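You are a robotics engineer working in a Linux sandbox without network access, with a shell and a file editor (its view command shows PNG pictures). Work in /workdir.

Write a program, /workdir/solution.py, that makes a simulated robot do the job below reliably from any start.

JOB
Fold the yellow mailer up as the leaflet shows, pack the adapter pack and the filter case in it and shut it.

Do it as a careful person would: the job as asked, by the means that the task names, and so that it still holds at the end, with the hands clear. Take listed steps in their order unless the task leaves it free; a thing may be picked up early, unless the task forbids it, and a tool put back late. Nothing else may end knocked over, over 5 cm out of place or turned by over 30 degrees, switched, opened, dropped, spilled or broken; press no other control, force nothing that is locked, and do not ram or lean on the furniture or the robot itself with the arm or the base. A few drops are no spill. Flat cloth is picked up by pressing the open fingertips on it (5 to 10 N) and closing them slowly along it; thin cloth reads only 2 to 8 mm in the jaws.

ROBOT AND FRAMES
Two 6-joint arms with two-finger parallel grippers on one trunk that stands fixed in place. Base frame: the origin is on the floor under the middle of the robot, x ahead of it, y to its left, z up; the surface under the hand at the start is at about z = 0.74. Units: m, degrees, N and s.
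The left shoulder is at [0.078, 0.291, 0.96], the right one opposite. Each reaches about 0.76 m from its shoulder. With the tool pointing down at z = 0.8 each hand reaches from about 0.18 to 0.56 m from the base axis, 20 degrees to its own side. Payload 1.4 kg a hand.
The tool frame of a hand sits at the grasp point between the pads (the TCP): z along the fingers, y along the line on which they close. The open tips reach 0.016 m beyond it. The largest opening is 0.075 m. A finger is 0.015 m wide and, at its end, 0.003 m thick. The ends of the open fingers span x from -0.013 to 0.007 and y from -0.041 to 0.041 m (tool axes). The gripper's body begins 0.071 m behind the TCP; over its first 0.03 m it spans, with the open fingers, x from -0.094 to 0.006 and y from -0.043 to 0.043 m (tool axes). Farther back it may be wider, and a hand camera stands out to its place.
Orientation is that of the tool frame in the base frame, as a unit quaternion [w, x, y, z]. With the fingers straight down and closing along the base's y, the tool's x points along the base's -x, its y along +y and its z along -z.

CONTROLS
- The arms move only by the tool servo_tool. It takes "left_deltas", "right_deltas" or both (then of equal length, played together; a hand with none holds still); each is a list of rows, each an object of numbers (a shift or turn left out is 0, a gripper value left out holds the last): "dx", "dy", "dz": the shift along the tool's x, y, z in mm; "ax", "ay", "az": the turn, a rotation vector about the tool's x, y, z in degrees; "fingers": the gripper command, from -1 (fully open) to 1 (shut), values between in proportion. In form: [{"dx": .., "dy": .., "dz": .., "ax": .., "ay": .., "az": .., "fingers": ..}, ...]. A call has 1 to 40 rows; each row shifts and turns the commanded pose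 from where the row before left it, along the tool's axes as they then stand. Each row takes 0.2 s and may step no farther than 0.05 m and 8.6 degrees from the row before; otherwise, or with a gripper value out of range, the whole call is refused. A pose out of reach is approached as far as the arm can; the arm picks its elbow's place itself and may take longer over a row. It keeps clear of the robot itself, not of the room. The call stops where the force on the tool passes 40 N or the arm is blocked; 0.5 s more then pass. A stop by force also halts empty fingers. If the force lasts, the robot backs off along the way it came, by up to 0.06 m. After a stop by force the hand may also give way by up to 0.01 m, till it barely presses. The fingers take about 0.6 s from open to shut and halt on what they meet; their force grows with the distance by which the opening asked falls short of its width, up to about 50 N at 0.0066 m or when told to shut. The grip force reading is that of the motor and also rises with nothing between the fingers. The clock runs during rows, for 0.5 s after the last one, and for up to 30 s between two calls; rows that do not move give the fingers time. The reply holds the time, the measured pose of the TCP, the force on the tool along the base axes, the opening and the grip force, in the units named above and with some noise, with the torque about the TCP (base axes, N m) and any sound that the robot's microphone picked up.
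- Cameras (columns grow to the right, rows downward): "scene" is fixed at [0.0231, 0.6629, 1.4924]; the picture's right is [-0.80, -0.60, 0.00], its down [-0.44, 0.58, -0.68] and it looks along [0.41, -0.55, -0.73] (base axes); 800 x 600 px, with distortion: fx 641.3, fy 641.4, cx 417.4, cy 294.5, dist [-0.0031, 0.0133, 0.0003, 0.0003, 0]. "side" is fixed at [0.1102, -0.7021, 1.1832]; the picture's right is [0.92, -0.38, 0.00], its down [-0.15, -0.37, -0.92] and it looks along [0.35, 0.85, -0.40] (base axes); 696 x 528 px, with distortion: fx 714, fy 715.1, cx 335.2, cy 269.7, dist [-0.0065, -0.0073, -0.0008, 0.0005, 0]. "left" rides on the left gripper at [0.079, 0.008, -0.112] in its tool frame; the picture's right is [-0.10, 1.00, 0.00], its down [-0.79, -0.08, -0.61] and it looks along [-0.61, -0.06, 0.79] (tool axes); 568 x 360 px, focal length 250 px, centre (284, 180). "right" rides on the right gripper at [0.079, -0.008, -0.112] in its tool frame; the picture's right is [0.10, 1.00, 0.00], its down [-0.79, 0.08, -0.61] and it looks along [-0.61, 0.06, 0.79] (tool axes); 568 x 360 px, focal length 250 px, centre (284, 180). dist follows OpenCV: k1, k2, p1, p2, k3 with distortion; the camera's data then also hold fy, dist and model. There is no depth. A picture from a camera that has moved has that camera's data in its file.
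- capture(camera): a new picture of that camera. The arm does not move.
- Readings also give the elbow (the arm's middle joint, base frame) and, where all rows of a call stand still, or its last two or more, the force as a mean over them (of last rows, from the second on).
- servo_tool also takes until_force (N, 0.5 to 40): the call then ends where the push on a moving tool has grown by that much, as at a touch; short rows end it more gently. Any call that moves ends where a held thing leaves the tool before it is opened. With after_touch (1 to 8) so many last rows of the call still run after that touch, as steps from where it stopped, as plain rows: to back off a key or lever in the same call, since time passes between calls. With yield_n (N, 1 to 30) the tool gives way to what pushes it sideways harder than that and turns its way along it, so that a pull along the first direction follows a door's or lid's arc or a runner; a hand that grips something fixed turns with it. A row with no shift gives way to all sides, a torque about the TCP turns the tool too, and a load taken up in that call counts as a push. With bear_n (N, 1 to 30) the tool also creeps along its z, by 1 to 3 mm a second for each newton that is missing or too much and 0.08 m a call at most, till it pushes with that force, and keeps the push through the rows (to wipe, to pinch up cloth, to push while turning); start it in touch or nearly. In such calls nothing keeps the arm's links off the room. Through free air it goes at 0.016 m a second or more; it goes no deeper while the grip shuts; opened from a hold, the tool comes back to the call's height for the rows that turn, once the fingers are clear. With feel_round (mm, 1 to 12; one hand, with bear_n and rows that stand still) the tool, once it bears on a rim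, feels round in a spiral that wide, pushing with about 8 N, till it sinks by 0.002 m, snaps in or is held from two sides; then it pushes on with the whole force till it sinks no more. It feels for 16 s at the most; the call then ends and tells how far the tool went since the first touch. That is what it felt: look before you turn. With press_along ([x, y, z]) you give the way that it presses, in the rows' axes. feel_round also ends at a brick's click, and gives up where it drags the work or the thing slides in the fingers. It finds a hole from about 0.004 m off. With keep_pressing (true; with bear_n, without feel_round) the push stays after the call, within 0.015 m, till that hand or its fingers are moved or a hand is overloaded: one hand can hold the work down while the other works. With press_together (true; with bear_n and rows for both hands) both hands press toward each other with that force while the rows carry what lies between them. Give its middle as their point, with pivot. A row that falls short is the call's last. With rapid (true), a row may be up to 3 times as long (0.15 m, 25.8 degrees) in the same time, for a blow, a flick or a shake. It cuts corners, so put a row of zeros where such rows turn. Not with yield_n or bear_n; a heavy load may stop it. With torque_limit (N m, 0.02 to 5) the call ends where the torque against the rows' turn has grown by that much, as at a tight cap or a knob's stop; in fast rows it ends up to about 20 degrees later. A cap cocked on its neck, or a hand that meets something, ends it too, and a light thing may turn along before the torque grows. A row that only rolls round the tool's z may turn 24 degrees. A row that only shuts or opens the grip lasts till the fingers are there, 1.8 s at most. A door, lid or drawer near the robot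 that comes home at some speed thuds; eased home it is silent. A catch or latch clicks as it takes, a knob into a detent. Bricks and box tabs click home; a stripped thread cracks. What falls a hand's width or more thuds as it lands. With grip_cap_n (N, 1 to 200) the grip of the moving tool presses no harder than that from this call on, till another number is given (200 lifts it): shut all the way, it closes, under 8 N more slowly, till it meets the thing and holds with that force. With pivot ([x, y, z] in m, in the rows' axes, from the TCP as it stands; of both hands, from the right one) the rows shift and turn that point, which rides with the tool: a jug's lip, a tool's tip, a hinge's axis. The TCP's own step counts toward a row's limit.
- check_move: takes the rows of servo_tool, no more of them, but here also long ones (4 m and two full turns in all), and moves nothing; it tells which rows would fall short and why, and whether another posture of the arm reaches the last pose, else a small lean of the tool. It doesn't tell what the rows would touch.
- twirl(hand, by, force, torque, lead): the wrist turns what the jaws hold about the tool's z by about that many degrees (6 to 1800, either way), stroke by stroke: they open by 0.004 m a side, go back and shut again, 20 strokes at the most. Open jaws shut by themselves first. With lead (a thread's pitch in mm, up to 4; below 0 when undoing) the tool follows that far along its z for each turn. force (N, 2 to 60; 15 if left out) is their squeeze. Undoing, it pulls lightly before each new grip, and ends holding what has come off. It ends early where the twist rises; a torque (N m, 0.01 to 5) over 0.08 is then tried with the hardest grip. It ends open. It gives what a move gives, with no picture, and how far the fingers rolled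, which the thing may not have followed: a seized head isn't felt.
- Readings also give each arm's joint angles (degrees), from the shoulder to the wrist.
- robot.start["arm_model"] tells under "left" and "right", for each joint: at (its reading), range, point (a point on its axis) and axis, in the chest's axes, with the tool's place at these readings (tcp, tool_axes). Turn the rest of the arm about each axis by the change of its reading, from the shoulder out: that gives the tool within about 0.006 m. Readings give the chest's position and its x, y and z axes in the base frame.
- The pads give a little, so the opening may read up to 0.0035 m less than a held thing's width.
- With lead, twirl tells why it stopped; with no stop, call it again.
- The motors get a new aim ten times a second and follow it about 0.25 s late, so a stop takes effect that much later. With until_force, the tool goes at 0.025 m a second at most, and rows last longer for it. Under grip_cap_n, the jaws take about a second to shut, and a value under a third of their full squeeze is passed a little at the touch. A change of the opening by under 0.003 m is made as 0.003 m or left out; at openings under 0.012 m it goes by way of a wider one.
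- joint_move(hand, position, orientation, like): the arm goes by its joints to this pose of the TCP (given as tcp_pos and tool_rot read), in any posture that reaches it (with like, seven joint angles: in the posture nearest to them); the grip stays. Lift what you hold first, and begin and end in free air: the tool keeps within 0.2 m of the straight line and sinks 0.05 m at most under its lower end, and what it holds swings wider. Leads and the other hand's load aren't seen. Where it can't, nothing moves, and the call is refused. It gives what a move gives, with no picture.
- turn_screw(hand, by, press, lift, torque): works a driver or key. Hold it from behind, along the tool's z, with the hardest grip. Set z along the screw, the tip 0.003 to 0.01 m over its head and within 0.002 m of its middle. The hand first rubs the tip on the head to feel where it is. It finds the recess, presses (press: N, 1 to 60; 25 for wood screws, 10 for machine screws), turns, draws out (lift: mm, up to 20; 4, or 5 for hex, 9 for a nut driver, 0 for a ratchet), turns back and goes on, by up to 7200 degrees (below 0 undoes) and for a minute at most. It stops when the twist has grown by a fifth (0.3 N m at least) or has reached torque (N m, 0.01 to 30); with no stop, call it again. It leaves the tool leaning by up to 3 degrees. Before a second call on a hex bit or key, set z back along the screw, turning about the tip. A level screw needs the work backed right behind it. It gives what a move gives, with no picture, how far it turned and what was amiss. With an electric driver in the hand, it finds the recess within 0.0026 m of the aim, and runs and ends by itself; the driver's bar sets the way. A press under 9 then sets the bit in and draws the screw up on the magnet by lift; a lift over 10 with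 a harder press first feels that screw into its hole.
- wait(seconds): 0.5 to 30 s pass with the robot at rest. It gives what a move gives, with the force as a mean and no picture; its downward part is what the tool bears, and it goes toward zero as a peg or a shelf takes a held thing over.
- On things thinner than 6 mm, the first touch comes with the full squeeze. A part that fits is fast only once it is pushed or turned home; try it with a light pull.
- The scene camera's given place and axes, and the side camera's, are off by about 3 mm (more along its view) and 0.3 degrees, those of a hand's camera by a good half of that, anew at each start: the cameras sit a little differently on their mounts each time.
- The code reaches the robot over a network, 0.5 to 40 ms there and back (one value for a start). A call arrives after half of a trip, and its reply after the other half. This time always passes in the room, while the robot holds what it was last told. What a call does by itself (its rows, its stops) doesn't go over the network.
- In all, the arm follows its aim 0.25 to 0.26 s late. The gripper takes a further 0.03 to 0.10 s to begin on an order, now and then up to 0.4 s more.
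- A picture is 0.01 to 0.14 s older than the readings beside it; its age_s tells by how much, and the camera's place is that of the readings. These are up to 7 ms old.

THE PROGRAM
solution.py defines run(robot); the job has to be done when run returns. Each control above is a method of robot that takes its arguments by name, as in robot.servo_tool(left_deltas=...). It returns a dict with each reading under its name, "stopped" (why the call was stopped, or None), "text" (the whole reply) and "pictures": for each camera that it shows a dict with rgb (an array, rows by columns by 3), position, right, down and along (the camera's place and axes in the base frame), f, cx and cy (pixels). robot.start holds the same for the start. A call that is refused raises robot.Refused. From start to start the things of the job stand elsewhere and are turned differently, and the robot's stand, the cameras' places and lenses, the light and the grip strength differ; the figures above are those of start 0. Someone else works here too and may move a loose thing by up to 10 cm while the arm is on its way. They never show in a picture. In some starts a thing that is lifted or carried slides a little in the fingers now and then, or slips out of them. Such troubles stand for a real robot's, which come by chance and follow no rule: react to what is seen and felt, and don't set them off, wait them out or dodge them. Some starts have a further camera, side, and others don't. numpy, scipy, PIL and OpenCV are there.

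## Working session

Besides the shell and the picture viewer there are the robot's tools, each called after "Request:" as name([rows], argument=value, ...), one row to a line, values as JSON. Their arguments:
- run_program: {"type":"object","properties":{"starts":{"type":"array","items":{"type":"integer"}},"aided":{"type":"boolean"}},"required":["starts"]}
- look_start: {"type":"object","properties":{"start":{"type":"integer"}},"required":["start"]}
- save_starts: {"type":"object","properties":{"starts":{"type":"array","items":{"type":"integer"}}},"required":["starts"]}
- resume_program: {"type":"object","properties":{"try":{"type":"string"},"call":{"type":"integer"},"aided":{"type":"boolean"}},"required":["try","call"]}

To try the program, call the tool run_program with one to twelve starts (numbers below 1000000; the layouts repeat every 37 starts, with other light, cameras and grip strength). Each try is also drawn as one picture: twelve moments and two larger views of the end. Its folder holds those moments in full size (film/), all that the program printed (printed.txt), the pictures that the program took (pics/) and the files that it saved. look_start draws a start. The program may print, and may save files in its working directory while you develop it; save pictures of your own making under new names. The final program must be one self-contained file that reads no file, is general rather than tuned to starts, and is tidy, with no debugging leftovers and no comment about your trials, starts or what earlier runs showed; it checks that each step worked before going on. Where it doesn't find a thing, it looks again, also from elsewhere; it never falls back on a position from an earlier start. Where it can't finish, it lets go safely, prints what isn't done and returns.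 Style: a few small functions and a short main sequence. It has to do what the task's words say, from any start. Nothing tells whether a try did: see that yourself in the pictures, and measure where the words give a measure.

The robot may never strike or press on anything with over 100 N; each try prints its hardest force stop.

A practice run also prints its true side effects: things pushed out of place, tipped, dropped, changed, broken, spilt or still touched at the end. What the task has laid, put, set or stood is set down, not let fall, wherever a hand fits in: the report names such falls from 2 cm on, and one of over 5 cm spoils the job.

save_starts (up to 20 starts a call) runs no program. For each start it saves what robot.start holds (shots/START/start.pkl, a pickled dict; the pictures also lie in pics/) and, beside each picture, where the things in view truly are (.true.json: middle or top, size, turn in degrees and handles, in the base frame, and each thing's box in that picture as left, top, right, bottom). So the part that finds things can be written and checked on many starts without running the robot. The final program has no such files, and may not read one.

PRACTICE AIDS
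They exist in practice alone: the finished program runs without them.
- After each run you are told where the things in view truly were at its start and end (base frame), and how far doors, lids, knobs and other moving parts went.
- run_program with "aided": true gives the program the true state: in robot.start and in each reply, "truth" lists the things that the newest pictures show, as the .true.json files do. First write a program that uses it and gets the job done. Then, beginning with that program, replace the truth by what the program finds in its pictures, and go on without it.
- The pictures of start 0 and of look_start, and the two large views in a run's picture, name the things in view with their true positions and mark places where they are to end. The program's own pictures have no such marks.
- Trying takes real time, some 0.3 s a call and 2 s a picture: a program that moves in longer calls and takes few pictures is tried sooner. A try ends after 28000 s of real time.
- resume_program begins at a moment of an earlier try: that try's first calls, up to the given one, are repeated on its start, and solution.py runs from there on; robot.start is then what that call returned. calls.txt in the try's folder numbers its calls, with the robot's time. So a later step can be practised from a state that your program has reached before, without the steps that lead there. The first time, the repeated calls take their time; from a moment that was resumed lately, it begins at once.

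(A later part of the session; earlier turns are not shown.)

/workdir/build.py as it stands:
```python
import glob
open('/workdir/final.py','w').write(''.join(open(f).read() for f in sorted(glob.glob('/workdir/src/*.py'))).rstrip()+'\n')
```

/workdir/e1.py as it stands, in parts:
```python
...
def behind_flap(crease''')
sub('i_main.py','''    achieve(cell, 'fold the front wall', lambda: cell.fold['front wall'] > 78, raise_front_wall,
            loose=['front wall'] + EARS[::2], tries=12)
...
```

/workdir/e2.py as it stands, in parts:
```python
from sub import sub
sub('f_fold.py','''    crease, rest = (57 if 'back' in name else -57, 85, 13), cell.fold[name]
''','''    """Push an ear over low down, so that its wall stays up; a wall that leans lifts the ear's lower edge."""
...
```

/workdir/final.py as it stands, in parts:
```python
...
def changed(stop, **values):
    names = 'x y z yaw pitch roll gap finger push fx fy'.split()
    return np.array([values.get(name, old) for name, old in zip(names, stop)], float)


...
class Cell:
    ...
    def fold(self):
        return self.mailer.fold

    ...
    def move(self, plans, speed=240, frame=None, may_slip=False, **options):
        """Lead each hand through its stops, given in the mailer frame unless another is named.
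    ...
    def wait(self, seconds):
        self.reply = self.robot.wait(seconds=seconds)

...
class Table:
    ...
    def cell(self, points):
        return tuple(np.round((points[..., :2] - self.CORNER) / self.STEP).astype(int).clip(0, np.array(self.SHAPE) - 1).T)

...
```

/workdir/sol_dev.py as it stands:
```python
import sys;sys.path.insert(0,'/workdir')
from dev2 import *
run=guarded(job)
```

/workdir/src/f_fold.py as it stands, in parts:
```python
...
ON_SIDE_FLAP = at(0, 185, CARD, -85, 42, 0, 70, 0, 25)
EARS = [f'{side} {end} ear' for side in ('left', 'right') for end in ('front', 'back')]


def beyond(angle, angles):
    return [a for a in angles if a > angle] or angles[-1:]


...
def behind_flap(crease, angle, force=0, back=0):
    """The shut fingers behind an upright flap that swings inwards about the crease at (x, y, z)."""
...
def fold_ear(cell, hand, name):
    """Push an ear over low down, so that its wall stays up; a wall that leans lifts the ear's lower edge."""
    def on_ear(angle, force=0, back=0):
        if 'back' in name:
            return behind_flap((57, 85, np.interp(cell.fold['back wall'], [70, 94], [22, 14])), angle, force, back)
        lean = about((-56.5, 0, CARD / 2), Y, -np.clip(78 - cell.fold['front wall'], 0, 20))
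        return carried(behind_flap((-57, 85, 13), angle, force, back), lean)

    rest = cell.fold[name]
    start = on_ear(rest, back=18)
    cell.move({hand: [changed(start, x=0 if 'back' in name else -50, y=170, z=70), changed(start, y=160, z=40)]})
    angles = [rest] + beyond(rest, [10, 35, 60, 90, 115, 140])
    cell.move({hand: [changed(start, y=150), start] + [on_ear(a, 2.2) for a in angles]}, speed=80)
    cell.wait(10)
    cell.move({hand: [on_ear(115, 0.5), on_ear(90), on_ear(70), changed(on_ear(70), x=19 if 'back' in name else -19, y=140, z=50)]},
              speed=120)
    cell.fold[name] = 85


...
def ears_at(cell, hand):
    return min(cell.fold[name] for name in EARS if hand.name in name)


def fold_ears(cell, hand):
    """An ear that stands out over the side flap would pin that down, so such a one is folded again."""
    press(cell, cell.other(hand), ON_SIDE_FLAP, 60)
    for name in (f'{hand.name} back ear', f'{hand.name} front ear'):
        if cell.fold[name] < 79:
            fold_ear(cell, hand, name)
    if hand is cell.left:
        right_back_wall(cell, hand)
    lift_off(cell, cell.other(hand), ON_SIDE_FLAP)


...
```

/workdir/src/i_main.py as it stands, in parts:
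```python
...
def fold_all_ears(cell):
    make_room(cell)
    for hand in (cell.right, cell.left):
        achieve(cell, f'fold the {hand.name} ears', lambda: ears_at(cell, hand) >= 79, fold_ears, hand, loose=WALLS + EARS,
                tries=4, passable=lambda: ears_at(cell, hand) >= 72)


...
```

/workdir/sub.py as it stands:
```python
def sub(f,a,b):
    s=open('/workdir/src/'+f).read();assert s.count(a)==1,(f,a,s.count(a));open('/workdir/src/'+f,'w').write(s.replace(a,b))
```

Request:
resume_program(try="103_start2240", call=158, aided=true)

```text
start 2240: the program ran to its end; ended at 424 s after 58 calls; force stops 0; side effects: none; picture: runs/112_start2240/film.png
truly, at the start (base frame, m): yellow mailer middle [0.402, 0.088, 0.741], turned -115.0 degrees; adapter pack middle [0.421, -0.221, 0.753], turned -84.0 degrees; yellow mailer inside top [0.405, 0.087, 0.743], turned -115.0 degrees; filter case middle [0.331, -0.23, 0.752], turned -84.0 degrees; goods tray middle [0.376, -0.225, 0.746], turned -84.0 degrees; yellow mailer right inner wall middle [0.323, -0.08, 0.741], turned to 0.0 degrees (shut 90.0, open 0.0); yellow mailer right wall top middle [0.337, -0.05, 0.741], turned to 0.0 degrees (shut 90.0, open 0.0); yellow mailer right back ear middle [0.433, -0.048, 0.741], turned to 0.0 degrees (shut 90.0, open 0.0); yellow mailer right outer wall middle [0.351, -0.019, 0.741], turned to -0.0 degrees (shut 90.0, open 0.0); yellow mailer right lid wing middle [0.516, -0.075, 0.741], turned to 0.0 degrees (shut 90.0, open 0.0); yellow mailer right front ear middle [0.278, 0.025, 0.741], turned to -0.0 degrees (shut 90.0, open 0.0); yellow mailer left front ear middle [0.371, 0.224, 0.741], turned to -0.0 degrees (shut 90.0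, open 0.0); yellow mailer back wall middle [0.481, 0.051, 0.741], turned to -0.0 degrees (shut 90.0, open 0.0); yellow mailer lid middle [0.558, 0.015, 0.741], turned to -0.0 degrees (shut 90.0, open 0.0); yellow mailer left inner wall middle [0.481, 0.257, 0.741], turned to 0.0 degrees (shut 90.0, open 0.0); yellow mailer front wall middle [0.323, 0.125, 0.741], turned to 0.0 degrees (shut 90.0, open 0.0)
truly, at the end (base frame, m): yellow mailer middle [0.395, 0.146, 0.741], turned -82.0 degrees; adapter pack middle [0.421, -0.221, 0.753], turned -84.0 degrees; yellow mailer inside top [0.399, 0.147, 0.743], turned -82.0 degrees; filter case middle [0.331, -0.23, 0.752], turned -84.0 degrees; yellow mailer left lid wing middle [0.439, 0.253, 0.858], turned to 0.3 degrees (shut 90.0, open 0.0); yellow mailer right lid wing middle [0.467, 0.056, 0.858], turned to 0.1 degrees (shut 90.0, open 0.0); yellow mailer left wall top middle [0.383, 0.231, 0.803], turned to 82.9 degrees (shut 90.0, open 0.0); yellow mailer right wall top middle [0.406, 0.062, 0.803], turned to 82.2 degrees (shut 90.0, open 0.0); yellow mailer left front ear middle [0.352, 0.226, 0.771], turned to 89.5 degrees (shut 90.0, open 0.0); yellow mailer right front ear middle [0.375, 0.058, 0.771], turned to 89.5 degrees (shut 90.0, open 0.0); yellow mailer left outer wall middle [0.383, 0.234, 0.772], turned to 89.6 degrees (shut 90.0, open 0.0); yellow mailer right outer wall middle [0.407, 0.058, 0.772], turned to 89.6 degrees (shut 90.0, open 0.0); yellow mailer left inner wall middle [0.384, 0.227, 0.773], turned to 96.4 degrees (shut 90.0, open 0.0); yellow mailer right inner wall middle [0.406, 0.066, 0.773], turned to 97.1 degrees (shut 90.0, open 0.0); yellow mailer left back ear middle [0.415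, 0.235, 0.771], turned to 89.5 degrees (shut 90.0, open 0.0); yellow mailer right back ear middle [0.438, 0.066, 0.771], turned to 89.5 degrees (shut 90.0, open 0.0)
truly, parts that move: yellow mailer right inner wall turns from 90 (shut) to 0 (open) degrees: 0 at the start, 0 to 109.2 on the way, 97.1 at the end; yellow mailer right wall top turns from 90 (shut) to 0 (open) degrees: 0 at the start, -0.5 to 99.6 on the way, 82.2 at the end; yellow mailer right back ear turns from 90 (shut) to 0 (open) degrees: 0 at the start, 0 to 90.1 on the way, 89.5 at the end; yellow mailer right outer wall turns from 90 (shut) to 0 (open) degrees: -0 at the start, -0 to 90.4 on the way, 89.6 at the end; yellow mailer right lid wing turns from 90 (shut) to 0 (open) degrees: 0 at the start, 0 to 0.1 on the way, 0.1 at the end; yellow mailer right front ear turns from 90 (shut) to 0 (open) degrees: -0 at the start, -0 to 90 on the way, 89.5 at the end; yellow mailer left front ear turns from 90 (shut) to 0 (open) degrees: -0 at the start, -0 to 132.3 on the way, 89.5 at the end; yellow mailer back wall turns from 90 (shut) to 0 (open) degrees: -0 at the start, -0 to 92.4 on the way, 89 at the end
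```

```bash
cd /workdir && d=$(ls -d runs/*_start2240 | tail -1); cut -c1-150 $d/log.txt | sed -n '9,14p;22,40p'
```

```text
7 fold_ears:1057 R[2,186,13][2,1,2]w72F[0,0,2]  goo=(376,-225,746,-84,0) 
8 fold_ears:1057 R[-6,188,-2][24,-24,22]w71F[3,-2,23]   
9 fold_ear:1034 L[-24,162,39][1,2,-1]w0F[-2,-2,2]   
10 fold_ear:1036 L[-29,56,18][5,3,-1]w0F[0,3,3]  fw=61 bw=92 lfe=132 
11 fold_ear:1037 wait  
12 fold_ear:1038 L[-18,141,50][1,1,0]w0F[-1,-1,-2]  lfe=79 riw=1 
  seen 0.64 0.92 [394.6 144.1   6.8] [ 1.6 -0.9 -0.2] fw=68/61 bw=93/92 lfe=80/79 lbe=87/86 rfe=86/85 rbe=83/82
MARK (2, 'fold the left ears') call 19 t=358.2 real=47
MARK (3, 'fold_all_ears') call 19 t=358.2 real=47
ACT lock the left side 1
20 tip_up_by_front:1088 L[2,236,42][2,-2,2]w0F[-2,-2,1] R[-64,33,28][2,-2,1]w42F[0,0,2]  fw=67 
21 tip_up_by_front:1090 R[-72,36,82][-1,1,-3]w2F[3,4,-2]  fw=57 bw=89 M=(393,142,7,54,2) 
22 tip_up_by_front:1091 L[4,192,29][4,4,-1]w0F[2,6,-3]  fw=58 low=2 lwt=1 M=(395,135,6,51,2) 
23 tip_up_by_front:1092 L[4,191,15][4,4,-1]w0F[0,2,1] R[-56,36,30][0,1,1]w2F[-3,-4,3]  fw=90 bw=88 lfe=78 low=11 lwt=7 liw=6 M=(396,141,6,1,0) 
24 tip_up_by_front:1093 R[-57,37,28][11,-11,13]w2F[1,0,14]   
25 roll_side:1121 L[6,112,80][1,1,1]w75F[1,1,1]  bw=87 lfe=89 lbe=89 low=87 lwt=10 liw=3 row=1 M=(394,141,7,0,0) 
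26 roll_side:1125 L[6,78,68][5,3,2]w54F[0,5,5]  lfe=90 lbe=90 low=90 lwt=38 liw=12 
27 roll_side:1125 L[-1,80,54][8,-1,7]w32F[3,3,1]  lwt=93 liw=9 rfe=84 row=0 
28 roll_side:1125 L[3,76,42][10,1,5]w26F[-2,4,4]  lwt=99 liw=44 
29 roll_side:1126 L[6,76,20][6,1,3]w30F[-2,1,7]  liw=57 
30 roll_side:1128 L[6,87,21][6,-3,2]w9F[2,-2,-2]  lwt=70 liw=110 M=(394,141,7,1,0) 
31 roll_side:1130 L[2,87,14][28,-11,12]w10F[4,0,4]  bw=88 lwt=81 liw=100 M=(394,142,7,0,0) click, click
32 fold_side:1144 L[1,86,17][1,1,0]w26F[0,2,0]  liw=98 M=(394,143,7,1,0) 
33 fold_side:1145 L[-25,148,107][0,1,2]w26F[3,-1,0]   
34 fold_side:1144 R[-55,34,29][1,-1,0]w40F[-2,-2,0]  M=(393,142,7,0,0) 
```

```bash
cd /workdir && python - <<'EOF'
from sub import sub
s=open('src/f_fold.py').read()
a=s.index("    def on_ear(angle");b=s.index("    cell.fold[name] = 85")
s=s[:a]+'''    crease = ((57, 85, np.interp(cell.fold['back wall'], [70, 94], [22, 14])) if 'back' in name else
              (-57, 85, np.interp(cell.fold['front wall'], [60, 79], [28, 13])))
    rest = cell.fold[name]
    start = behind_flap(crease, rest, back=18)
    cell.move({hand: [changed(start, x=0 if 'back' in name else -50, y=170, z=70), changed(start, y=160, z=40)]})
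    angles = [rest] + beyond(rest, [10, 35, 60, 90, 115, 140])
    cell.move({hand: [changed(start, y=150), start] + [behind_flap(crease, a, 2.2) for a in angles]}, speed=80)
    cell.wait(10)
    cell.move({hand: [behind_flap(crease, 115, 0.5), behind_flap(crease, 90), behind_flap(crease, 70),
                      changed(behind_flap(crease, 70), x=crease[0] / 3, y=140, z=50)]}, speed=120)
'''+s[b:]
open('src/f_fold.py','w').write(s)
sub('f_fold.py',"if cell.fold[name] < 79:","if cell.fold[name] < EAR_ANGLE:")
sub('f_fold.py',"""for end in ('front', 'back')]
""","""for end in ('front', 'back')]
EAR_ANGLE = 78.5
""")
sub('i_main.py',"ears_at(cell, hand) >= 79,","ears_at(cell, hand) >= EAR_ANGLE,")
EOF
python build.py; cp sol_dev.py solution.py; python dry2.py 4 0 2>&1 | tail -8; python -c "
print([(s,s%37) for s in range(2960,2997)])"
```

```text
  solved 0.0 [5, 5] [362. 146.  10.] [317. 136. -61.]
   box to [392. 146.  10.]
dry 4 320 calls 575 s [10.  11.8 23.7  6.   6. ] 
  solved 0.0 [5, 5] [395. 176.  10.] [395. 176.  10.]
   drag 1 [395. 176.  10.] [392. 194.  10.] gap 5
  solved 0.0 [5, 5] [392. 194.  10.] [395. 176.  10.]
   box to [392. 146.  10.]
dry 0 282 calls 530 s [10.  18.8 22.7  6.   6. ] 
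[(2960, 0), (2961, 1), (2962, 2), (2963, 3), (2964, 4), (2965, 5), (2966, 6), (2967, 7), (2968, 8), (2969, 9), (2970, 10), (2971, 11), (2972, 12), (2973, 13), (2974, 14), (2975, 15), (2976, 16), (2977, 17), (2978, 18), (2979, 19), (2980, 20), (2981, 21), (2982, 22), (2983, 23), (2984, 24), (2985, 25), (2986, 26), (2987, 27), (2988, 28), (2989, 29), (2990, 30), (2991, 31), (2992, 32), (2993, 33), (2994, 34), (2995, 35), (2996, 36)]
```

Request:
run_program(starts=[2960,2961,2962,2963,2964,2965,2966,2967,2968,2969,2970,2971], aided=true)

```text
start 2960: the program ran to its end; ended at 596 s after 284 calls; force stops 0; side effects: none; picture: runs/113_start2960/film.png
truly, at the start (base frame, m): yellow mailer middle [0.395, 0.176, 0.741], turned -80.0 degrees; adapter pack middle [0.385, -0.105, 0.753], turned -3.0 degrees; yellow mailer inside top [0.399, 0.177, 0.743], turned -80.0 degrees; filter case middle [0.379, -0.195, 0.752], turned -3.0 degrees; yellow mailer left front ear middle [0.291, 0.269, 0.741], turned to -0.0 degrees (shut 90.0, open 0.0); yellow mailer front wall middle [0.309, 0.161, 0.741], turned to 0.0 degrees (shut 90.0, open 0.0); yellow mailer left outer wall middle [0.374, 0.293, 0.741], turned to -0.0 degrees (shut 90.0, open 0.0); yellow mailer left wall top middle [0.368, 0.327, 0.741], turned to 0.0 degrees (shut 90.0, open 0.0); yellow mailer left inner wall middle [0.362, 0.359, 0.741], turned to 0.0 degrees (shut 90.0, open 0.0); yellow mailer left back ear middle [0.46, 0.299, 0.741], turned to 0.0 degrees (shut 90.0, open 0.0); yellow mailer back wall middle [0.481, 0.191, 0.741], turned to -0.0 degrees (shut 90.0, open 0.0); yellow mailer right front ear middle [0.33, 0.053, 0.741], turned to -0.0 degrees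 (shut 90.0, open 0.0); goods tray middle [0.382, -0.15, 0.746], turned -3.0 degrees; yellow mailer right outer wall middle [0.416, 0.059, 0.741], turned to -0.0 degrees (shut 90.0, open 0.0); yellow mailer right inner wall middle [0.427, -0.007, 0.741], turned to 0.0 degrees (shut 90.0, open 0.0); yellow mailer right wall top middle [0.422, 0.026, 0.741], turned to 0.0 degrees (shut 90.0, open 0.0)
truly, at the end (base frame, m): yellow mailer middle [0.395, 0.151, 0.741], turned -81.0 degrees; adapter pack middle [0.384, 0.186, 0.752], turned -80.0 degrees; yellow mailer inside top [0.399, 0.152, 0.743], turned -81.0 degrees; filter case middle [0.403, 0.117, 0.751], turned 9.0 degrees; yellow mailer left wall top middle [0.382, 0.235, 0.803], turned to 82.2 degrees (shut 90.0, open 0.0); yellow mailer right wall top middle [0.408, 0.067, 0.803], turned to 81.7 degrees (shut 90.0, open 0.0); yellow mailer left front ear middle [0.35, 0.231, 0.771], turned to 89.5 degrees (shut 90.0, open 0.0); yellow mailer right front ear middle [0.376, 0.062, 0.771], turned to 89.5 degrees (shut 90.0, open 0.0); yellow mailer left outer wall middle [0.381, 0.239, 0.772], turned to 89.6 degrees (shut 90.0, open 0.0); yellow mailer right outer wall middle [0.408, 0.064, 0.772], turned to 89.6 degrees (shut 90.0, open 0.0); yellow mailer left lid wing middle [0.384, 0.226, 0.778], turned to 94.2 degrees (shut 90.0, open 0.0); yellow mailer right lid wing middle [0.407, 0.075, 0.778], turned to 89.0 degrees (shut 90.0, open 0.0); yellow mailer left inner wall middle [0.382, 0.232, 0.773], turned to 97.1 degrees (shut 90.0, open 0.0); yellow mailer right inner wall middle [0.407, 0.071, 0.773], turned to 97.6 degrees (shut 90.0, open 0.0); yellow mailer left back ear middle [0.412, 0.24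, 0.77], turned to 89.5 degrees (shut 90.0, open 0.0); yellow mailer right back ear middle [0.438, 0.072, 0.77], turned to 89.5 degrees (shut 90.0, open 0.0)
truly, parts that move: yellow mailer left front ear turns from 90 (shut) to 0 (open) degrees: -0 at the start, -10 to 143.8 on the way, 89.5 at the end; yellow mailer front wall turns from 90 (shut) to 0 (open) degrees: 0 at the start, 0 to 139.7 on the way, 89.2 at the end; yellow mailer left outer wall turns from 90 (shut) to 0 (open) degrees: -0 at the start, -0.1 to 90.4 on the way, 89.6 at the end; yellow mailer left wall top turns from 90 (shut) to 0 (open) degrees: 0 at the start, -0.4 to 98.7 on the way, 82.2 at the end; yellow mailer left inner wall turns from 90 (shut) to 0 (open) degrees: 0 at the start, 0 to 109.9 on the way, 97.1 at the end; yellow mailer left back ear turns from 90 (shut) to 0 (open) degrees: 0 at the start, -56.1 to 136.1 on the way, 89.5 at the end; yellow mailer back wall turns from 90 (shut) to 0 (open) degrees: -0 at the start, -0.2 to 155.4 on the way, 91.2 at the end; yellow mailer right front ear turns from 90 (shut) to 0 (open) degrees: -0 at the start, -10 to 144.1 on the way, 89.5 at the end
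  solved 2.3 [5, 5] [394.4 173.2   9.8] [395. 176.  10.]
  solved 2.0 [5, 5] [395.3 171.1   9.7] [395. 176.  10.]

start 2961: the program ran to its end; ended at 693 s after 344 calls; force stops 0; side effects: none; picture: runs/113_start2961/film.png
truly, at the start (base frame, m): yellow mailer middle [0.32, 0.228, 0.741], turned -113.0 degrees; adapter pack middle [0.388, -0.13, 0.753], turned -173.0 degrees; yellow mailer inside top [0.324, 0.226, 0.743], turned -113.0 degrees; filter case middle [0.376, -0.041, 0.752], turned -173.0 degrees; yellow mailer left outer wall middle [0.367, 0.337, 0.741], turned to -0.0 degrees (shut 90.0, open 0.0); yellow mailer left wall top middle [0.381, 0.368, 0.741], turned to 0.0 degrees (shut 90.0, open 0.0); yellow mailer left front ear middle [0.285, 0.362, 0.741], turned to -0.0 degrees (shut 90.0, open 0.0); yellow mailer left inner wall middle [0.394, 0.399, 0.741], turned to 0.0 degrees (shut 90.0, open 0.0); yellow mailer left back ear middle [0.443, 0.295, 0.741], turned to 0.0 degrees (shut 90.0, open 0.0); yellow mailer front wall middle [0.241, 0.262, 0.741], turned to 0.0 degrees (shut 90.0, open 0.0); yellow mailer back wall middle [0.4, 0.193, 0.741], turned to -0.0 degrees (shut 90.0, open 0.0); yellow mailer left lid wing middle [0.519, 0.25, 0.741], turned to 0.0 degrees (shut 90.0, open 0.0); yellow mailer lid middle [0.479, 0.159, 0.741], turned to -0.0 degrees (shut 90.0, open 0.0); yellow mailer right front ear middle [0.198, 0.16, 0.741], turned to -0.0 degrees (shut 90.0, open 0.0); yellow mailer right outer wall middle [0.273, 0.118, 0.741], turned to -0.0 degrees (shut 90.0, open 0.0); yellow mailer right back ear middle [0.356, 0.093, 0.741], turned to 0.0 degrees (shut 90.0, open 0.0)
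truly, at the end (base frame, m): yellow mailer middle [0.413, 0.138, 0.741], turned -82.0 degrees; adapter pack middle [0.41, 0.176, 0.752], turned 99.0 degrees; yellow mailer inside top [0.417, 0.139, 0.743], turned -82.0 degrees; filter case middle [0.422, 0.106, 0.751], turned -173.0 degrees; yellow mailer right wall top middle [0.425, 0.054, 0.803], turned to 83.0 degrees (shut 90.0, open 0.0); yellow mailer left wall top middle [0.401, 0.222, 0.803], turned to 83.6 degrees (shut 90.0, open 0.0); yellow mailer right front ear middle [0.393, 0.049, 0.771], turned to 89.5 degrees (shut 90.0, open 0.0); yellow mailer right outer wall middle [0.426, 0.05, 0.772], turned to 89.6 degrees (shut 90.0, open 0.0); yellow mailer left front ear middle [0.369, 0.218, 0.771], turned to 89.5 degrees (shut 90.0, open 0.0); yellow mailer right lid wing middle [0.424, 0.063, 0.778], turned to 94.1 degrees (shut 90.0, open 0.0); goods tray middle [0.382, -0.086, 0.746], turned -173.0 degrees; yellow mailer right inner wall middle [0.425, 0.057, 0.773], turned to 96.3 degrees (shut 90.0, open 0.0); yellow mailer left outer wall middle [0.4, 0.226, 0.772], turned to 89.6 degrees (shut 90.0, open 0.0); yellow mailer left lid wing middle [0.403, 0.213, 0.778], turned to 92.9 degrees (shut 90.0, open 0.0); yellow mailer left inner wall middle [0.401, 0.219, 0.773], turned to 95.7 degrees (shut 90.0, open 0.0); yellow mailer right back ear middle [0.456, 0.058, 0.77], turned to 89.5 degrees (shut 90.0, open 0.0)
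truly, parts that move: yellow mailer left outer wall turns from 90 (shut) to 0 (open) degrees: -0 at the start, -0 to 90.4 on the way, 89.6 at the end; yellow mailer left wall top turns from 90 (shut) to 0 (open) degrees: 0 at the start, -0.4 to 99.4 on the way, 83.6 at the end; yellow mailer left front ear turns from 90 (shut) to 0 (open) degrees: -0 at the start, -14.7 to 137.5 on the way, 89.5 at the end; yellow mailer left inner wall turns from 90 (shut) to 0 (open) degrees: 0 at the start, 0 to 107.6 on the way, 95.7 at the end; yellow mailer left back ear turns from 90 (shut) to 0 (open) degrees: 0 at the start, -56.1 to 144.2 on the way, 89.5 at the end; yellow mailer front wall turns from 90 (shut) to 0 (open) degrees: 0 at the start, 0 to 142 on the way, 89.2 at the end; yellow mailer back wall turns from 90 (shut) to 0 (open) degrees: -0 at the start, -0.8 to 155.4 on the way, 91.2 at the end; yellow mailer left lid wing turns from 90 (shut) to 0 (open) degrees: 0 at the start, 0 to 156.3 on the way, 92.9 at the end
  solved 2.1 [5, 5] [315.6 229.  -23.5] [320. 228. -23.]
slide the mailer within reach x4
  solved 1.9 [5, 5] [401.9 255.1   9.6] [407. 251.  10.]
fold the front wall x3

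start 2962: the program ran to its end; ended at 623 s after 302 calls; force stops 0; side effects: none; picture: runs/113_start2962/film.png
truly, at the start (base frame, m): yellow mailer middle [0.417, 0.047, 0.741], turned -94.0 degrees; adapter pack middle [0.597, -0.298, 0.753], turned 158.0 degrees; yellow mailer inside top [0.421, 0.047, 0.743], turned -94.0 degrees; filter case middle [0.631, -0.215, 0.752], turned 158.0 degrees; yellow mailer front wall middle [0.33, 0.053, 0.741], turned to 0.0 degrees (shut 90.0, open 0.0); yellow mailer left front ear middle [0.339, 0.163, 0.741], turned to -0.0 degrees (shut 90.0, open 0.0); yellow mailer left outer wall middle [0.426, 0.166, 0.741], turned to -0.0 degrees (shut 90.0, open 0.0); yellow mailer left wall top middle [0.428, 0.199, 0.741], turned to 0.0 degrees (shut 90.0, open 0.0); yellow mailer right front ear middle [0.323, -0.056, 0.741], turned to -0.0 degrees (shut 90.0, open 0.0); yellow mailer left inner wall middle [0.431, 0.233, 0.741], turned to 0.0 degrees (shut 90.0, open 0.0); yellow mailer back wall middle [0.504, 0.04, 0.741], turned to -0.0 degrees (shut 90.0, open 0.0); yellow mailer right outer wall middle [0.408, -0.072, 0.741], turned to -0.0 degrees (shut 90.0, open 0.0); yellow mailer left back ear middle [0.51, 0.15, 0.741], turned to 0.0 degrees (shut 90.0, open 0.0); yellow mailer right wall top middle [0.405, -0.105, 0.741], turned to 0.0 degrees (shut 90.0, open 0.0); yellow mailer right back ear middle [0.494, -0.069, 0.741], turned to 0.0 degrees (shut 90.0, open 0.0); yellow mailer right inner wall middle [0.403, -0.139, 0.741], turned to 0.0 degrees (shut 90.0, open 0.0)
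truly, at the end (base frame, m): yellow mailer middle [0.399, 0.145, 0.741], turned -81.0 degrees; adapter pack middle [0.387, 0.176, 0.752], turned 100.0 degrees; yellow mailer inside top [0.403, 0.146, 0.743], turned -81.0 degrees; filter case middle [0.4, 0.107, 0.751], turned -169.0 degrees; yellow mailer right wall top middle [0.413, 0.061, 0.803], turned to 82.3 degrees (shut 90.0, open 0.0); yellow mailer left wall top middle [0.386, 0.229, 0.803], turned to 83.2 degrees (shut 90.0, open 0.0); yellow mailer right front ear middle [0.382, 0.056, 0.771], turned to 89.5 degrees (shut 90.0, open 0.0); yellow mailer left front ear middle [0.354, 0.224, 0.771], turned to 89.5 degrees (shut 90.0, open 0.0); yellow mailer right outer wall middle [0.414, 0.058, 0.772], turned to 89.6 degrees (shut 90.0, open 0.0); yellow mailer right lid wing middle [0.413, 0.069, 0.778], turned to 89.3 degrees (shut 90.0, open 0.0); yellow mailer right inner wall middle [0.413, 0.065, 0.773], turned to 96.9 degrees (shut 90.0, open 0.0); yellow mailer left outer wall middle [0.385, 0.232, 0.772], turned to 89.6 degrees (shut 90.0, open 0.0); yellow mailer left lid wing middle [0.388, 0.219, 0.778], turned to 95.0 degrees (shut 90.0, open 0.0); yellow mailer left inner wall middle [0.386, 0.225, 0.773], turned to 96.1 degrees (shut 90.0, open 0.0); yellow mailer right back ear middle [0.444, 0.066, 0.77], turned to 89.5 degrees (shut 90.0, open 0.0); yellow mailer left back ear middle [0.416, 0.234, 0.77], turned to 89.5 degrees (shut 90.0, open 0.0)
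truly, parts that move: yellow mailer front wall turns from 90 (shut) to 0 (open) degrees: 0 at the start, 0 to 139.3 on the way, 89.2 at the end; yellow mailer left front ear turns from 90 (shut) to 0 (open) degrees: -0 at the start, -9.1 to 142.7 on the way, 89.5 at the end; yellow mailer left outer wall turns from 90 (shut) to 0 (open) degrees: -0 at the start, -0 to 90.4 on the way, 89.6 at the end; yellow mailer left wall top turns from 90 (shut) to 0 (open) degrees: 0 at the start, -0.3 to 98.9 on the way, 83.2 at the end; yellow mailer right front ear turns from 90 (shut) to 0 (open) degrees: -0 at the start, -9.1 to 142.9 on the way, 89.5 at the end; yellow mailer left inner wall turns from 90 (shut) to 0 (open) degrees: 0 at the start, 0 to 110.6 on the way, 96.1 at the end; yellow mailer back wall turns from 90 (shut) to 0 (open) degrees: -0 at the start, -0.2 to 153.5 on the way, 91.2 at the end; yellow mailer right outer wall turns from 90 (shut) to 0 (open) degrees: -0 at the start, -0 to 90.4 on the way, 89.6 at the end
  solved 1.4 [5, 5] [410.2  45.3  -4.2] [417.  47.  -4.]
slide the mailer within reach x3
  solved 1.9 [5, 5] [394.8 147.5  10.7] [402. 146.  10.]

start 2963: the program ran to its end; ended at 686 s after 340 calls; force stops 0; side effects: none; picture: runs/113_start2963/film.png
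truly, at the start (base frame, m): yellow mailer middle [0.515, 0.279, 0.741], turned -90.0 degrees; adapter pack middle [0.462, -0.115, 0.753], turned 92.0 degrees; yellow mailer inside top [0.519, 0.279, 0.743], turned -90.0 degrees; filter case middle [0.552, -0.112, 0.752], turned 92.0 degrees; yellow mailer left front ear middle [0.429, 0.389, 0.741], turned to -0.0 degrees (shut 90.0, open 0.0); yellow mailer left inner wall middle [0.515, 0.465, 0.741], turned to 0.0 degrees (shut 90.0, open 0.0); yellow mailer left wall top middle [0.515, 0.432, 0.741], turned to 0.0 degrees (shut 90.0, open 0.0); yellow mailer left outer wall middle [0.515, 0.398, 0.741], turned to -0.0 degrees (shut 90.0, open 0.0); yellow mailer front wall middle [0.428, 0.279, 0.741], turned to 0.0 degrees (shut 90.0, open 0.0); goods tray middle [0.507, -0.114, 0.746], turned 92.0 degrees; yellow mailer left back ear middle [0.6, 0.389, 0.741], turned to 0.0 degrees (shut 90.0, open 0.0)
truly, at the end (base frame, m): yellow mailer middle [0.433, 0.135, 0.741], turned -82.0 degrees; adapter pack middle [0.427, 0.174, 0.752], turned 99.0 degrees; yellow mailer inside top [0.437, 0.136, 0.743], turned -82.0 degrees; filter case middle [0.433, 0.103, 0.751], turned 100.0 degrees; yellow mailer right wall top middle [0.446, 0.051, 0.803], turned to 83.7 degrees (shut 90.0, open 0.0); yellow mailer left wall top middle [0.421, 0.22, 0.803], turned to 83.6 degrees (shut 90.0, open 0.0); yellow mailer left front ear middle [0.389, 0.215, 0.771], turned to 89.5 degrees (shut 90.0, open 0.0); yellow mailer right front ear middle [0.414, 0.046, 0.771], turned to 89.5 degrees (shut 90.0, open 0.0); yellow mailer right outer wall middle [0.446, 0.048, 0.772], turned to 89.6 degrees (shut 90.0, open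 0.0); yellow mailer right lid wing middle [0.445, 0.059, 0.778], turned to 90.6 degrees (shut 90.0, open 0.0); yellow mailer left outer wall middle [0.42, 0.223, 0.772], turned to 89.6 degrees (shut 90.0, open 0.0); yellow mailer right inner wall middle [0.445, 0.055, 0.773], turned to 95.6 degrees (shut 90.0, open 0.0); yellow mailer left lid wing middle [0.422, 0.211, 0.778], turned to 90.8 degrees (shut 90.0, open 0.0); yellow mailer left inner wall middle [0.421, 0.216, 0.773], turned to 95.7 degrees (shut 90.0, open 0.0); yellow mailer right back ear middle [0.476, 0.056, 0.77], turned to 89.5 degrees (shut 90.0, open 0.0); yellow mailer left back ear middle [0.451, 0.224, 0.77], turned to 89.5 degrees (shut 90.0, open 0.0)
truly, parts that move: yellow mailer left front ear turns from 90 (shut) to 0 (open) degrees: -0 at the start, -9.4 to 144.1 on the way, 89.5 at the end; yellow mailer left inner wall turns from 90 (shut) to 0 (open) degrees: 0 at the start, 0 to 110.1 on the way, 95.7 at the end; yellow mailer left wall top turns from 90 (shut) to 0 (open) degrees: 0 at the start, -0.4 to 99 on the way, 83.6 at the end; yellow mailer left outer wall turns from 90 (shut) to 0 (open) degrees: -0 at the start, -0 to 90.4 on the way, 89.6 at the end; yellow mailer front wall turns from 90 (shut) to 0 (open) degrees: 0 at the start, 0 to 139.4 on the way, 89.2 at the end; yellow mailer left back ear turns from 90 (shut) to 0 (open) degrees: 0 at the start, -49.1 to 140.5 on the way, 89.5 at the end; yellow mailer right front ear turns from 90 (shut) to 0 (open) degrees: -0 at the start, -9.4 to 143.5 on the way, 89.5 at the end; yellow mailer back wall turns from 90 (shut) to 0 (open) degrees: -0 at the start, -0.4 to 153.4 on the way, 91.2 at the end
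  solved 2.4 [5, 5] [507.  289.7   1. ] [515. 279.   0.]
slide the mailer within reach x3
  solved 2.0 [5, 5] [414.2 191.1  14.1] [420. 181.  13.]
  !STOP 257 bring stopped in row 4 (right hand): the held thing left the tool; the commanded pose is now the measured 
pack the filter case: the arm stopped: stopped in row 4 (right hand): the held thing left the tool; the commanded pose is now the measured one
pack the filter case x2

start 2964: the program ran to its end; ended at 567 s after 302 calls; force stops 2, the hardest at 40 N; side effects: none; picture: runs/113_start2964/film.png
truly, at the start (base frame, m): yellow mailer middle [0.317, 0.136, 0.741], turned -151.0 degrees; adapter pack middle [0.286, -0.217, 0.753], turned 14.0 degrees; yellow mailer inside top [0.319, 0.133, 0.743], turned -151.0 degrees; filter case middle [0.308, -0.305, 0.752], turned 14.0 degrees; yellow mailer right lid wing middle [0.316, -0.064, 0.741], turned to 0.0 degrees (shut 90.0, open 0.0); goods tray middle [0.297, -0.261, 0.746], turned 14.0 degrees; yellow mailer right outer wall middle [0.214, 0.078, 0.741], turned to -0.0 degrees (shut 90.0, open 0.0); yellow mailer right wall top middle [0.184, 0.061, 0.741], turned to 0.0 degrees (shut 90.0, open 0.0); yellow mailer right back ear middle [0.264, 0.007, 0.741], turned to 0.0 degrees (shut 90.0, open 0.0); yellow mailer tuck flap middle [0.442, -0.085, 0.741], turned to -0.0 degrees (shut 90.0, open 0.0); yellow mailer right front ear middle [0.179, 0.157, 0.741], turned to -0.0 degrees (shut 90.0, open 0.0); yellow mailer back wall middle [0.36, 0.06, 0.741], turned to -0.0 degrees (shut 90.0, open 0.0); yellow mailer lid middle [0.402, -0.014, 0.741], turned to -0.0 degrees (shut 90.0, open 0.0); yellow mailer right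 inner wall middle [0.155, 0.045, 0.741], turned to 0.0 degrees (shut 90.0, open 0.0); yellow mailer front wall middle [0.275, 0.212, 0.741], turned to 0.0 degrees (shut 90.0, open 0.0); yellow mailer left outer wall middle [0.421, 0.194, 0.741], turned to -0.0 degrees (shut 90.0, open 0.0)
truly, at the end (base frame, m): yellow mailer middle [0.382, 0.135, 0.741], turned -78.0 degrees; adapter pack middle [0.378, 0.172, 0.752], turned 103.0 degrees; yellow mailer inside top [0.386, 0.136, 0.743], turned -78.0 degrees; filter case middle [0.393, 0.102, 0.751], turned 102.0 degrees; yellow mailer left lid wing middle [0.419, 0.244, 0.858], turned to 0.5 degrees (shut 90.0, open 0.0); yellow mailer right lid wing middle [0.459, 0.049, 0.858], turned to 0.3 degrees (shut 90.0, open 0.0); yellow mailer tuck flap middle [0.464, 0.152, 0.922], turned to -67.4 degrees (shut 90.0, open 0.0); yellow mailer left wall top middle [0.365, 0.218, 0.803], turned to 83.5 degrees (shut 90.0, open 0.0); yellow mailer right wall top middle [0.399, 0.051, 0.803], turned to 81.8 degrees (shut 90.0, open 0.0); yellow mailer lid middle [0.439, 0.146, 0.857], turned to 0.5 degrees (shut 90.0, open 0.0); yellow mailer left front ear middle [0.333, 0.212, 0.771], turned to 89.5 degrees (shut 90.0, open 0.0); yellow mailer right front ear middle [0.368, 0.045, 0.771], turned to 89.5 degrees (shut 90.0, open 0.0); yellow mailer left outer wall middle [0.364, 0.221, 0.772], turned to 89.6 degrees (shut 90.0, open 0.0); yellow mailer left inner wall middle [0.365, 0.214, 0.773], turned to 95.8 degrees (shut 90.0, open 0.0); yellow mailer right outer wall middle [0.4, 0.048, 0.772], turned to 89.6 degrees (shut 90.0, open 0.0); yellow mailer right inner wall middle [0.398, 0.055, 0.773], turned to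 97.4 degrees (shut 90.0, open 0.0)
truly, parts that move: yellow mailer right lid wing turns from 90 (shut) to 0 (open) degrees: 0 at the start, 0 to 0.4 on the way, 0.3 at the end; yellow mailer right outer wall turns from 90 (shut) to 0 (open) degrees: -0 at the start, -0 to 90.4 on the way, 89.6 at the end; yellow mailer right wall top turns from 90 (shut) to 0 (open) degrees: 0 at the start, -0.5 to 99.6 on the way, 81.8 at the end; yellow mailer right back ear turns from 90 (shut) to 0 (open) degrees: 0 at the start, -44.3 to 143.1 on the way, 89.5 at the end; yellow mailer tuck flap turns from 90 (shut) to 0 (open) degrees: -0 at the start, -79.1 to -0 on the way, -67.4 at the end; yellow mailer right front ear turns from 90 (shut) to 0 (open) degrees: -0 at the start, -7.3 to 142.8 on the way, 89.5 at the end; yellow mailer back wall turns from 90 (shut) to 0 (open) degrees: -0 at the start, -0.2 to 152.1 on the way, 88.9 at the end; yellow mailer lid turns from 90 (shut) to 0 (open) degrees: -0 at the start, -0.3 to 9.2 on the way, 0.5 at the end
  solved 3.2 [5, 5] [316.6 139.2 -60.7] [317. 136. -61.]
  !STOP 44 drag stopped in row 11 (left hand): the force on the tool passed its limit at 40 N (the readings are from
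slide the mailer within reach x4
  solved 1.6 [5, 5] [369.4 148.6   9.3] [371. 144.   9.]
fold the front wall x4
  !STOP 144 raise_back_wall stopped in row 5 (left hand): the force on the tool passed its limit at 40 N (the readings are from 
ENDED Failed('the mailer is not to be made out') ['job:90', 'pack_goods:1510', 'achieve:97', 'achieve:1466', 'survey:761']

start 2965: the program ran to its end; ended at 611 s after 295 calls; force stops 0; side effects: none; picture: runs/113_start2965/film.png
truly, at the start (base frame, m): yellow mailer middle [0.488, 0.282, 0.741], turned -80.0 degrees; adapter pack middle [0.527, -0.118, 0.753], turned 108.0 degrees; yellow mailer inside top [0.492, 0.283, 0.743], turned -80.0 degrees; filter case middle [0.612, -0.089, 0.752], turned 108.0 degrees; yellow mailer front wall middle [0.402, 0.267, 0.741], turned to 0.0 degrees (shut 90.0, open 0.0); yellow mailer left front ear middle [0.385, 0.376, 0.741], turned to -0.0 degrees (shut 90.0, open 0.0); yellow mailer right front ear middle [0.422, 0.159, 0.741], turned to -0.0 degrees (shut 90.0, open 0.0); yellow mailer left outer wall middle [0.467, 0.399, 0.741], turned to -0.0 degrees (shut 90.0, open 0.0); yellow mailer left wall top middle [0.462, 0.433, 0.741], turned to 0.0 degrees (shut 90.0, open 0.0); yellow mailer right outer wall middle [0.508, 0.165, 0.741], turned to -0.0 degrees (shut 90.0, open 0.0); yellow mailer left inner wall middle [0.456, 0.465, 0.741], turned to 0.0 degrees (shut 90.0, open 0.0); yellow mailer right wall top middle [0.514, 0.131, 0.741], turned to 0.0 degrees (shut 90.0, open 0.0); yellow mailer back wall middle [0.574, 0.297, 0.741], turned to -0.0 degrees (shut 90.0, open 0.0); yellow mailer left back ear middle [0.553, 0.405, 0.741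], turned to 0.0 degrees (shut 90.0, open 0.0); yellow mailer right inner wall middle [0.519, 0.098, 0.741], turned to 0.0 degrees (shut 90.0, open 0.0); yellow mailer right back ear middle [0.591, 0.188, 0.741], turned to 0.0 degrees (shut 90.0, open 0.0)
truly, at the end (base frame, m): yellow mailer middle [0.397, 0.155, 0.741], turned -78.0 degrees; adapter pack middle [0.383, 0.192, 0.752], turned 103.0 degrees; yellow mailer inside top [0.401, 0.155, 0.743], turned -78.0 degrees; filter case middle [0.398, 0.122, 0.751], turned 103.0 degrees; yellow mailer left wall top middle [0.38, 0.238, 0.803], turned to 84.1 degrees (shut 90.0, open 0.0); yellow mailer right wall top middle [0.414, 0.071, 0.803], turned to 82.2 degrees (shut 90.0, open 0.0); yellow mailer left front ear middle [0.348, 0.232, 0.771], turned to 89.5 degrees (shut 90.0, open 0.0); yellow mailer right front ear middle [0.383, 0.065, 0.771], turned to 89.5 degrees (shut 90.0, open 0.0); yellow mailer left outer wall middle [0.379, 0.241, 0.772], turned to 89.6 degrees (shut 90.0, open 0.0); yellow mailer right outer wall middle [0.415, 0.068, 0.772], turned to 89.6 degrees (shut 90.0, open 0.0); yellow mailer left lid wing middle [0.382, 0.229, 0.778], turned to 93.7 degrees (shut 90.0, open 0.0); yellow mailer right lid wing middle [0.413, 0.08, 0.778], turned to 92.4 degrees (shut 90.0, open 0.0); yellow mailer left inner wall middle [0.38, 0.234, 0.773], turned to 95.2 degrees (shut 90.0, open 0.0); yellow mailer right inner wall middle [0.413, 0.075, 0.773], turned to 97.1 degrees (shut 90.0, open 0.0); yellow mailer left back ear middle [0.41, 0.244, 0.77], turned to 89.5 degrees (shut 90.0, open 0.0); yellow mailer right back ear middle [0.444, 0.077, 0.77], turned to 89.5 degrees (shut 90.0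, open 0.0)
truly, parts that move: yellow mailer front wall turns from 90 (shut) to 0 (open) degrees: 0 at the start, 0 to 140.5 on the way, 89.2 at the end; yellow mailer left front ear turns from 90 (shut) to 0 (open) degrees: -0 at the start, -11.6 to 143.8 on the way, 89.5 at the end; yellow mailer right front ear turns from 90 (shut) to 0 (open) degrees: -0 at the start, -11.6 to 142.4 on the way, 89.5 at the end; yellow mailer left outer wall turns from 90 (shut) to 0 (open) degrees: -0 at the start, -0 to 90.4 on the way, 89.6 at the end; yellow mailer left wall top turns from 90 (shut) to 0 (open) degrees: 0 at the start, -0.4 to 99.1 on the way, 84.1 at the end; yellow mailer right outer wall turns from 90 (shut) to 0 (open) degrees: -0 at the start, -0.1 to 90.4 on the way, 89.6 at the end; yellow mailer left inner wall turns from 90 (shut) to 0 (open) degrees: 0 at the start, 0 to 102.2 on the way, 95.2 at the end; yellow mailer right wall top turns from 90 (shut) to 0 (open) degrees: 0 at the start, -0.5 to 99.6 on the way, 82.2 at the end
  solved 3.0 [5, 5] [483.1 285.1  10.1] [488. 282.  10.]
slide the mailer within reach x2
  solved 2.4 [5, 5] [393.9 156.9  10.6] [398. 153.  10.]
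  !STOP 174 roll_side stopped in row 7 (right hand): the held thing left the tool; the commanded pose is now the measured 
  !STOP 286 shut_lid stopped in row 4 (left hand): the held thing left the tool; the commanded pose is now the measured o

start 2966: the program ran to its end; ended at 617 s after 297 calls; force stops 0; side effects: none; picture: runs/113_start2966/film.png
truly, at the start (base frame, m): yellow mailer middle [0.401, 0.219, 0.741], turned -87.0 degrees; adapter pack middle [0.326, -0.053, 0.753], turned 76.0 degrees; yellow mailer inside top [0.405, 0.22, 0.743], turned -87.0 degrees; filter case middle [0.414, -0.075, 0.752], turned 76.0 degrees; yellow mailer front wall middle [0.314, 0.215, 0.741], turned to 0.0 degrees (shut 90.0, open 0.0); yellow mailer left front ear middle [0.309, 0.324, 0.741], turned to -0.0 degrees (shut 90.0, open 0.0); yellow mailer left outer wall middle [0.394, 0.338, 0.741], turned to -0.0 degrees (shut 90.0, open 0.0); yellow mailer left wall top middle [0.392, 0.372, 0.741], turned to 0.0 degrees (shut 90.0, open 0.0); yellow mailer back wall middle [0.488, 0.224, 0.741], turned to -0.0 degrees (shut 90.0, open 0.0); yellow mailer right front ear middle [0.321, 0.105, 0.741], turned to -0.0 degrees (shut 90.0, open 0.0); yellow mailer right outer wall middle [0.407, 0.101, 0.741], turned to -0.0 degrees (shut 90.0, open 0.0); yellow mailer left back ear middle [0.48, 0.334, 0.741], turned to 0.0 degrees (shut 90.0, open 0.0); yellow mailer left inner wall middle [0.39, 0.405, 0.741], turned to 0.0 degrees (shut 90.0, open 0.0); yellow mailer right wall top middle [0.409, 0.067, 0.741], turned to 0.0 degrees (shut 90.0, open 0.0); yellow mailer right back ear middle [0.492, 0.114, 0.741], turned to 0.0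 degrees (shut 90.0, open 0.0); yellow mailer right inner wall middle [0.411, 0.033, 0.741], turned to 0.0 degrees (shut 90.0, open 0.0)
truly, at the end (base frame, m): yellow mailer middle [0.415, 0.147, 0.741], turned -81.0 degrees; adapter pack middle [0.402, 0.182, 0.752], turned 101.0 degrees; yellow mailer inside top [0.419, 0.148, 0.743], turned -81.0 degrees; filter case middle [0.412, 0.108, 0.751], turned 100.0 degrees; yellow mailer left wall top middle [0.401, 0.231, 0.803], turned to 83.6 degrees (shut 90.0, open 0.0); yellow mailer right wall top middle [0.429, 0.063, 0.803], turned to 82.8 degrees (shut 90.0, open 0.0); yellow mailer left front ear middle [0.369, 0.226, 0.771], turned to 89.5 degrees (shut 90.0, open 0.0); yellow mailer right front ear middle [0.397, 0.058, 0.771], turned to 89.5 degrees (shut 90.0, open 0.0); yellow mailer left outer wall middle [0.4, 0.234, 0.772], turned to 89.6 degrees (shut 90.0, open 0.0); yellow mailer left lid wing middle [0.403, 0.223, 0.778], turned to 90.5 degrees (shut 90.0, open 0.0); yellow mailer right outer wall middle [0.429, 0.06, 0.772], turned to 89.6 degrees (shut 90.0, open 0.0); goods tray middle [0.37, -0.064, 0.746], turned 76.0 degrees; yellow mailer left inner wall middle [0.401, 0.227, 0.773], turned to 95.7 degrees (shut 90.0, open 0.0); yellow mailer right lid wing middle [0.428, 0.071, 0.778], turned to 90.3 degrees (shut 90.0, open 0.0); yellow mailer right inner wall middle [0.428, 0.067, 0.773], turned to 96.5 degrees (shut 90.0, open 0.0); yellow mailer left back ear middle [0.431, 0.236, 0.77], turned to 89.5 degrees (shut 90.0, open 0.0)
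truly, parts that move: yellow mailer front wall turns from 90 (shut) to 0 (open) degrees: 0 at the start, 0 to 140.7 on the way, 89.2 at the end; yellow mailer left front ear turns from 90 (shut) to 0 (open) degrees: -0 at the start, -12.1 to 144.5 on the way, 89.5 at the end; yellow mailer left outer wall turns from 90 (shut) to 0 (open) degrees: -0 at the start, -0.1 to 90.4 on the way, 89.6 at the end; yellow mailer left wall top turns from 90 (shut) to 0 (open) degrees: 0 at the start, -0.3 to 99.4 on the way, 83.6 at the end; yellow mailer back wall turns from 90 (shut) to 0 (open) degrees: -0 at the start, -0.2 to 154.9 on the way, 91.2 at the end; yellow mailer right front ear turns from 90 (shut) to 0 (open) degrees: -0 at the start, -12.1 to 140.7 on the way, 89.5 at the end; yellow mailer right outer wall turns from 90 (shut) to 0 (open) degrees: -0 at the start, -0 to 90.4 on the way, 89.6 at the end; yellow mailer left back ear turns from 90 (shut) to 0 (open) degrees: 0 at the start, -54.6 to 140.4 on the way, 89.5 at the end
  solved 2.7 [5, 5] [399.8 218.8   3.2] [401. 219.   3.]
  solved 2.6 [5, 5] [400.5 220.7  11.7] [401. 222.  12.]

start 2967: the program ran to its end; ended at 635 s after 311 calls; force stops 0; side effects: none; picture: runs/113_start2967/film.png
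truly, at the start (base frame, m): yellow mailer middle [0.469, 0.296, 0.741], turned -105.0 degrees; adapter pack middle [0.456, -0.083, 0.753], turned -72.0 degrees; yellow mailer inside top [0.473, 0.295, 0.743], turned -105.0 degrees; filter case middle [0.371, -0.111, 0.752], turned -72.0 degrees; yellow mailer right front ear middle [0.358, 0.212, 0.741], turned to -0.0 degrees (shut 90.0, open 0.0); yellow mailer front wall middle [0.385, 0.319, 0.741], turned to 0.0 degrees (shut 90.0, open 0.0); yellow mailer right outer wall middle [0.438, 0.181, 0.741], turned to -0.0 degrees (shut 90.0, open 0.0); yellow mailer right wall top middle [0.429, 0.148, 0.741], turned to 0.0 degrees (shut 90.0, open 0.0); yellow mailer left front ear middle [0.415, 0.424, 0.741], turned to -0.0 degrees (shut 90.0, open 0.0); yellow mailer right inner wall middle [0.421, 0.116, 0.741], turned to 0.0 degrees (shut 90.0, open 0.0); teal t-shirt middle [0.669, -0.332, 0.79], its own corners (two of the hem, then the upper outer ends) [[0.626, -0.43, 0.746], [0.644, -0.398, 0.745], [0.709, -0.429, 0.775], [0.694, -0.428, 0.748]], the middle of its top edge [0.69, -0.273, 0.823], 12% lying open; yellow mailer left outer wall middle [0.5, 0.411, 0.741], turned to -0.0 degrees (shut 90.0, open 0.0); yellow mailer right back ear middle [0.523, 0.168, 0.741], turned to 0.0 degrees (shut 90.0, open 0.0); washing basket middle [0.675, -0.328, 0.775], turned 180.0 degrees; yellow mailer back wall middle [0.553, 0.273, 0.741], turned to -0.0 degrees (shut 90.0, open 0.0); yellow mailer left wall top middle [0.508, 0.444, 0.741], turned to 0.0 degrees (shut 90.0, open 0.0)
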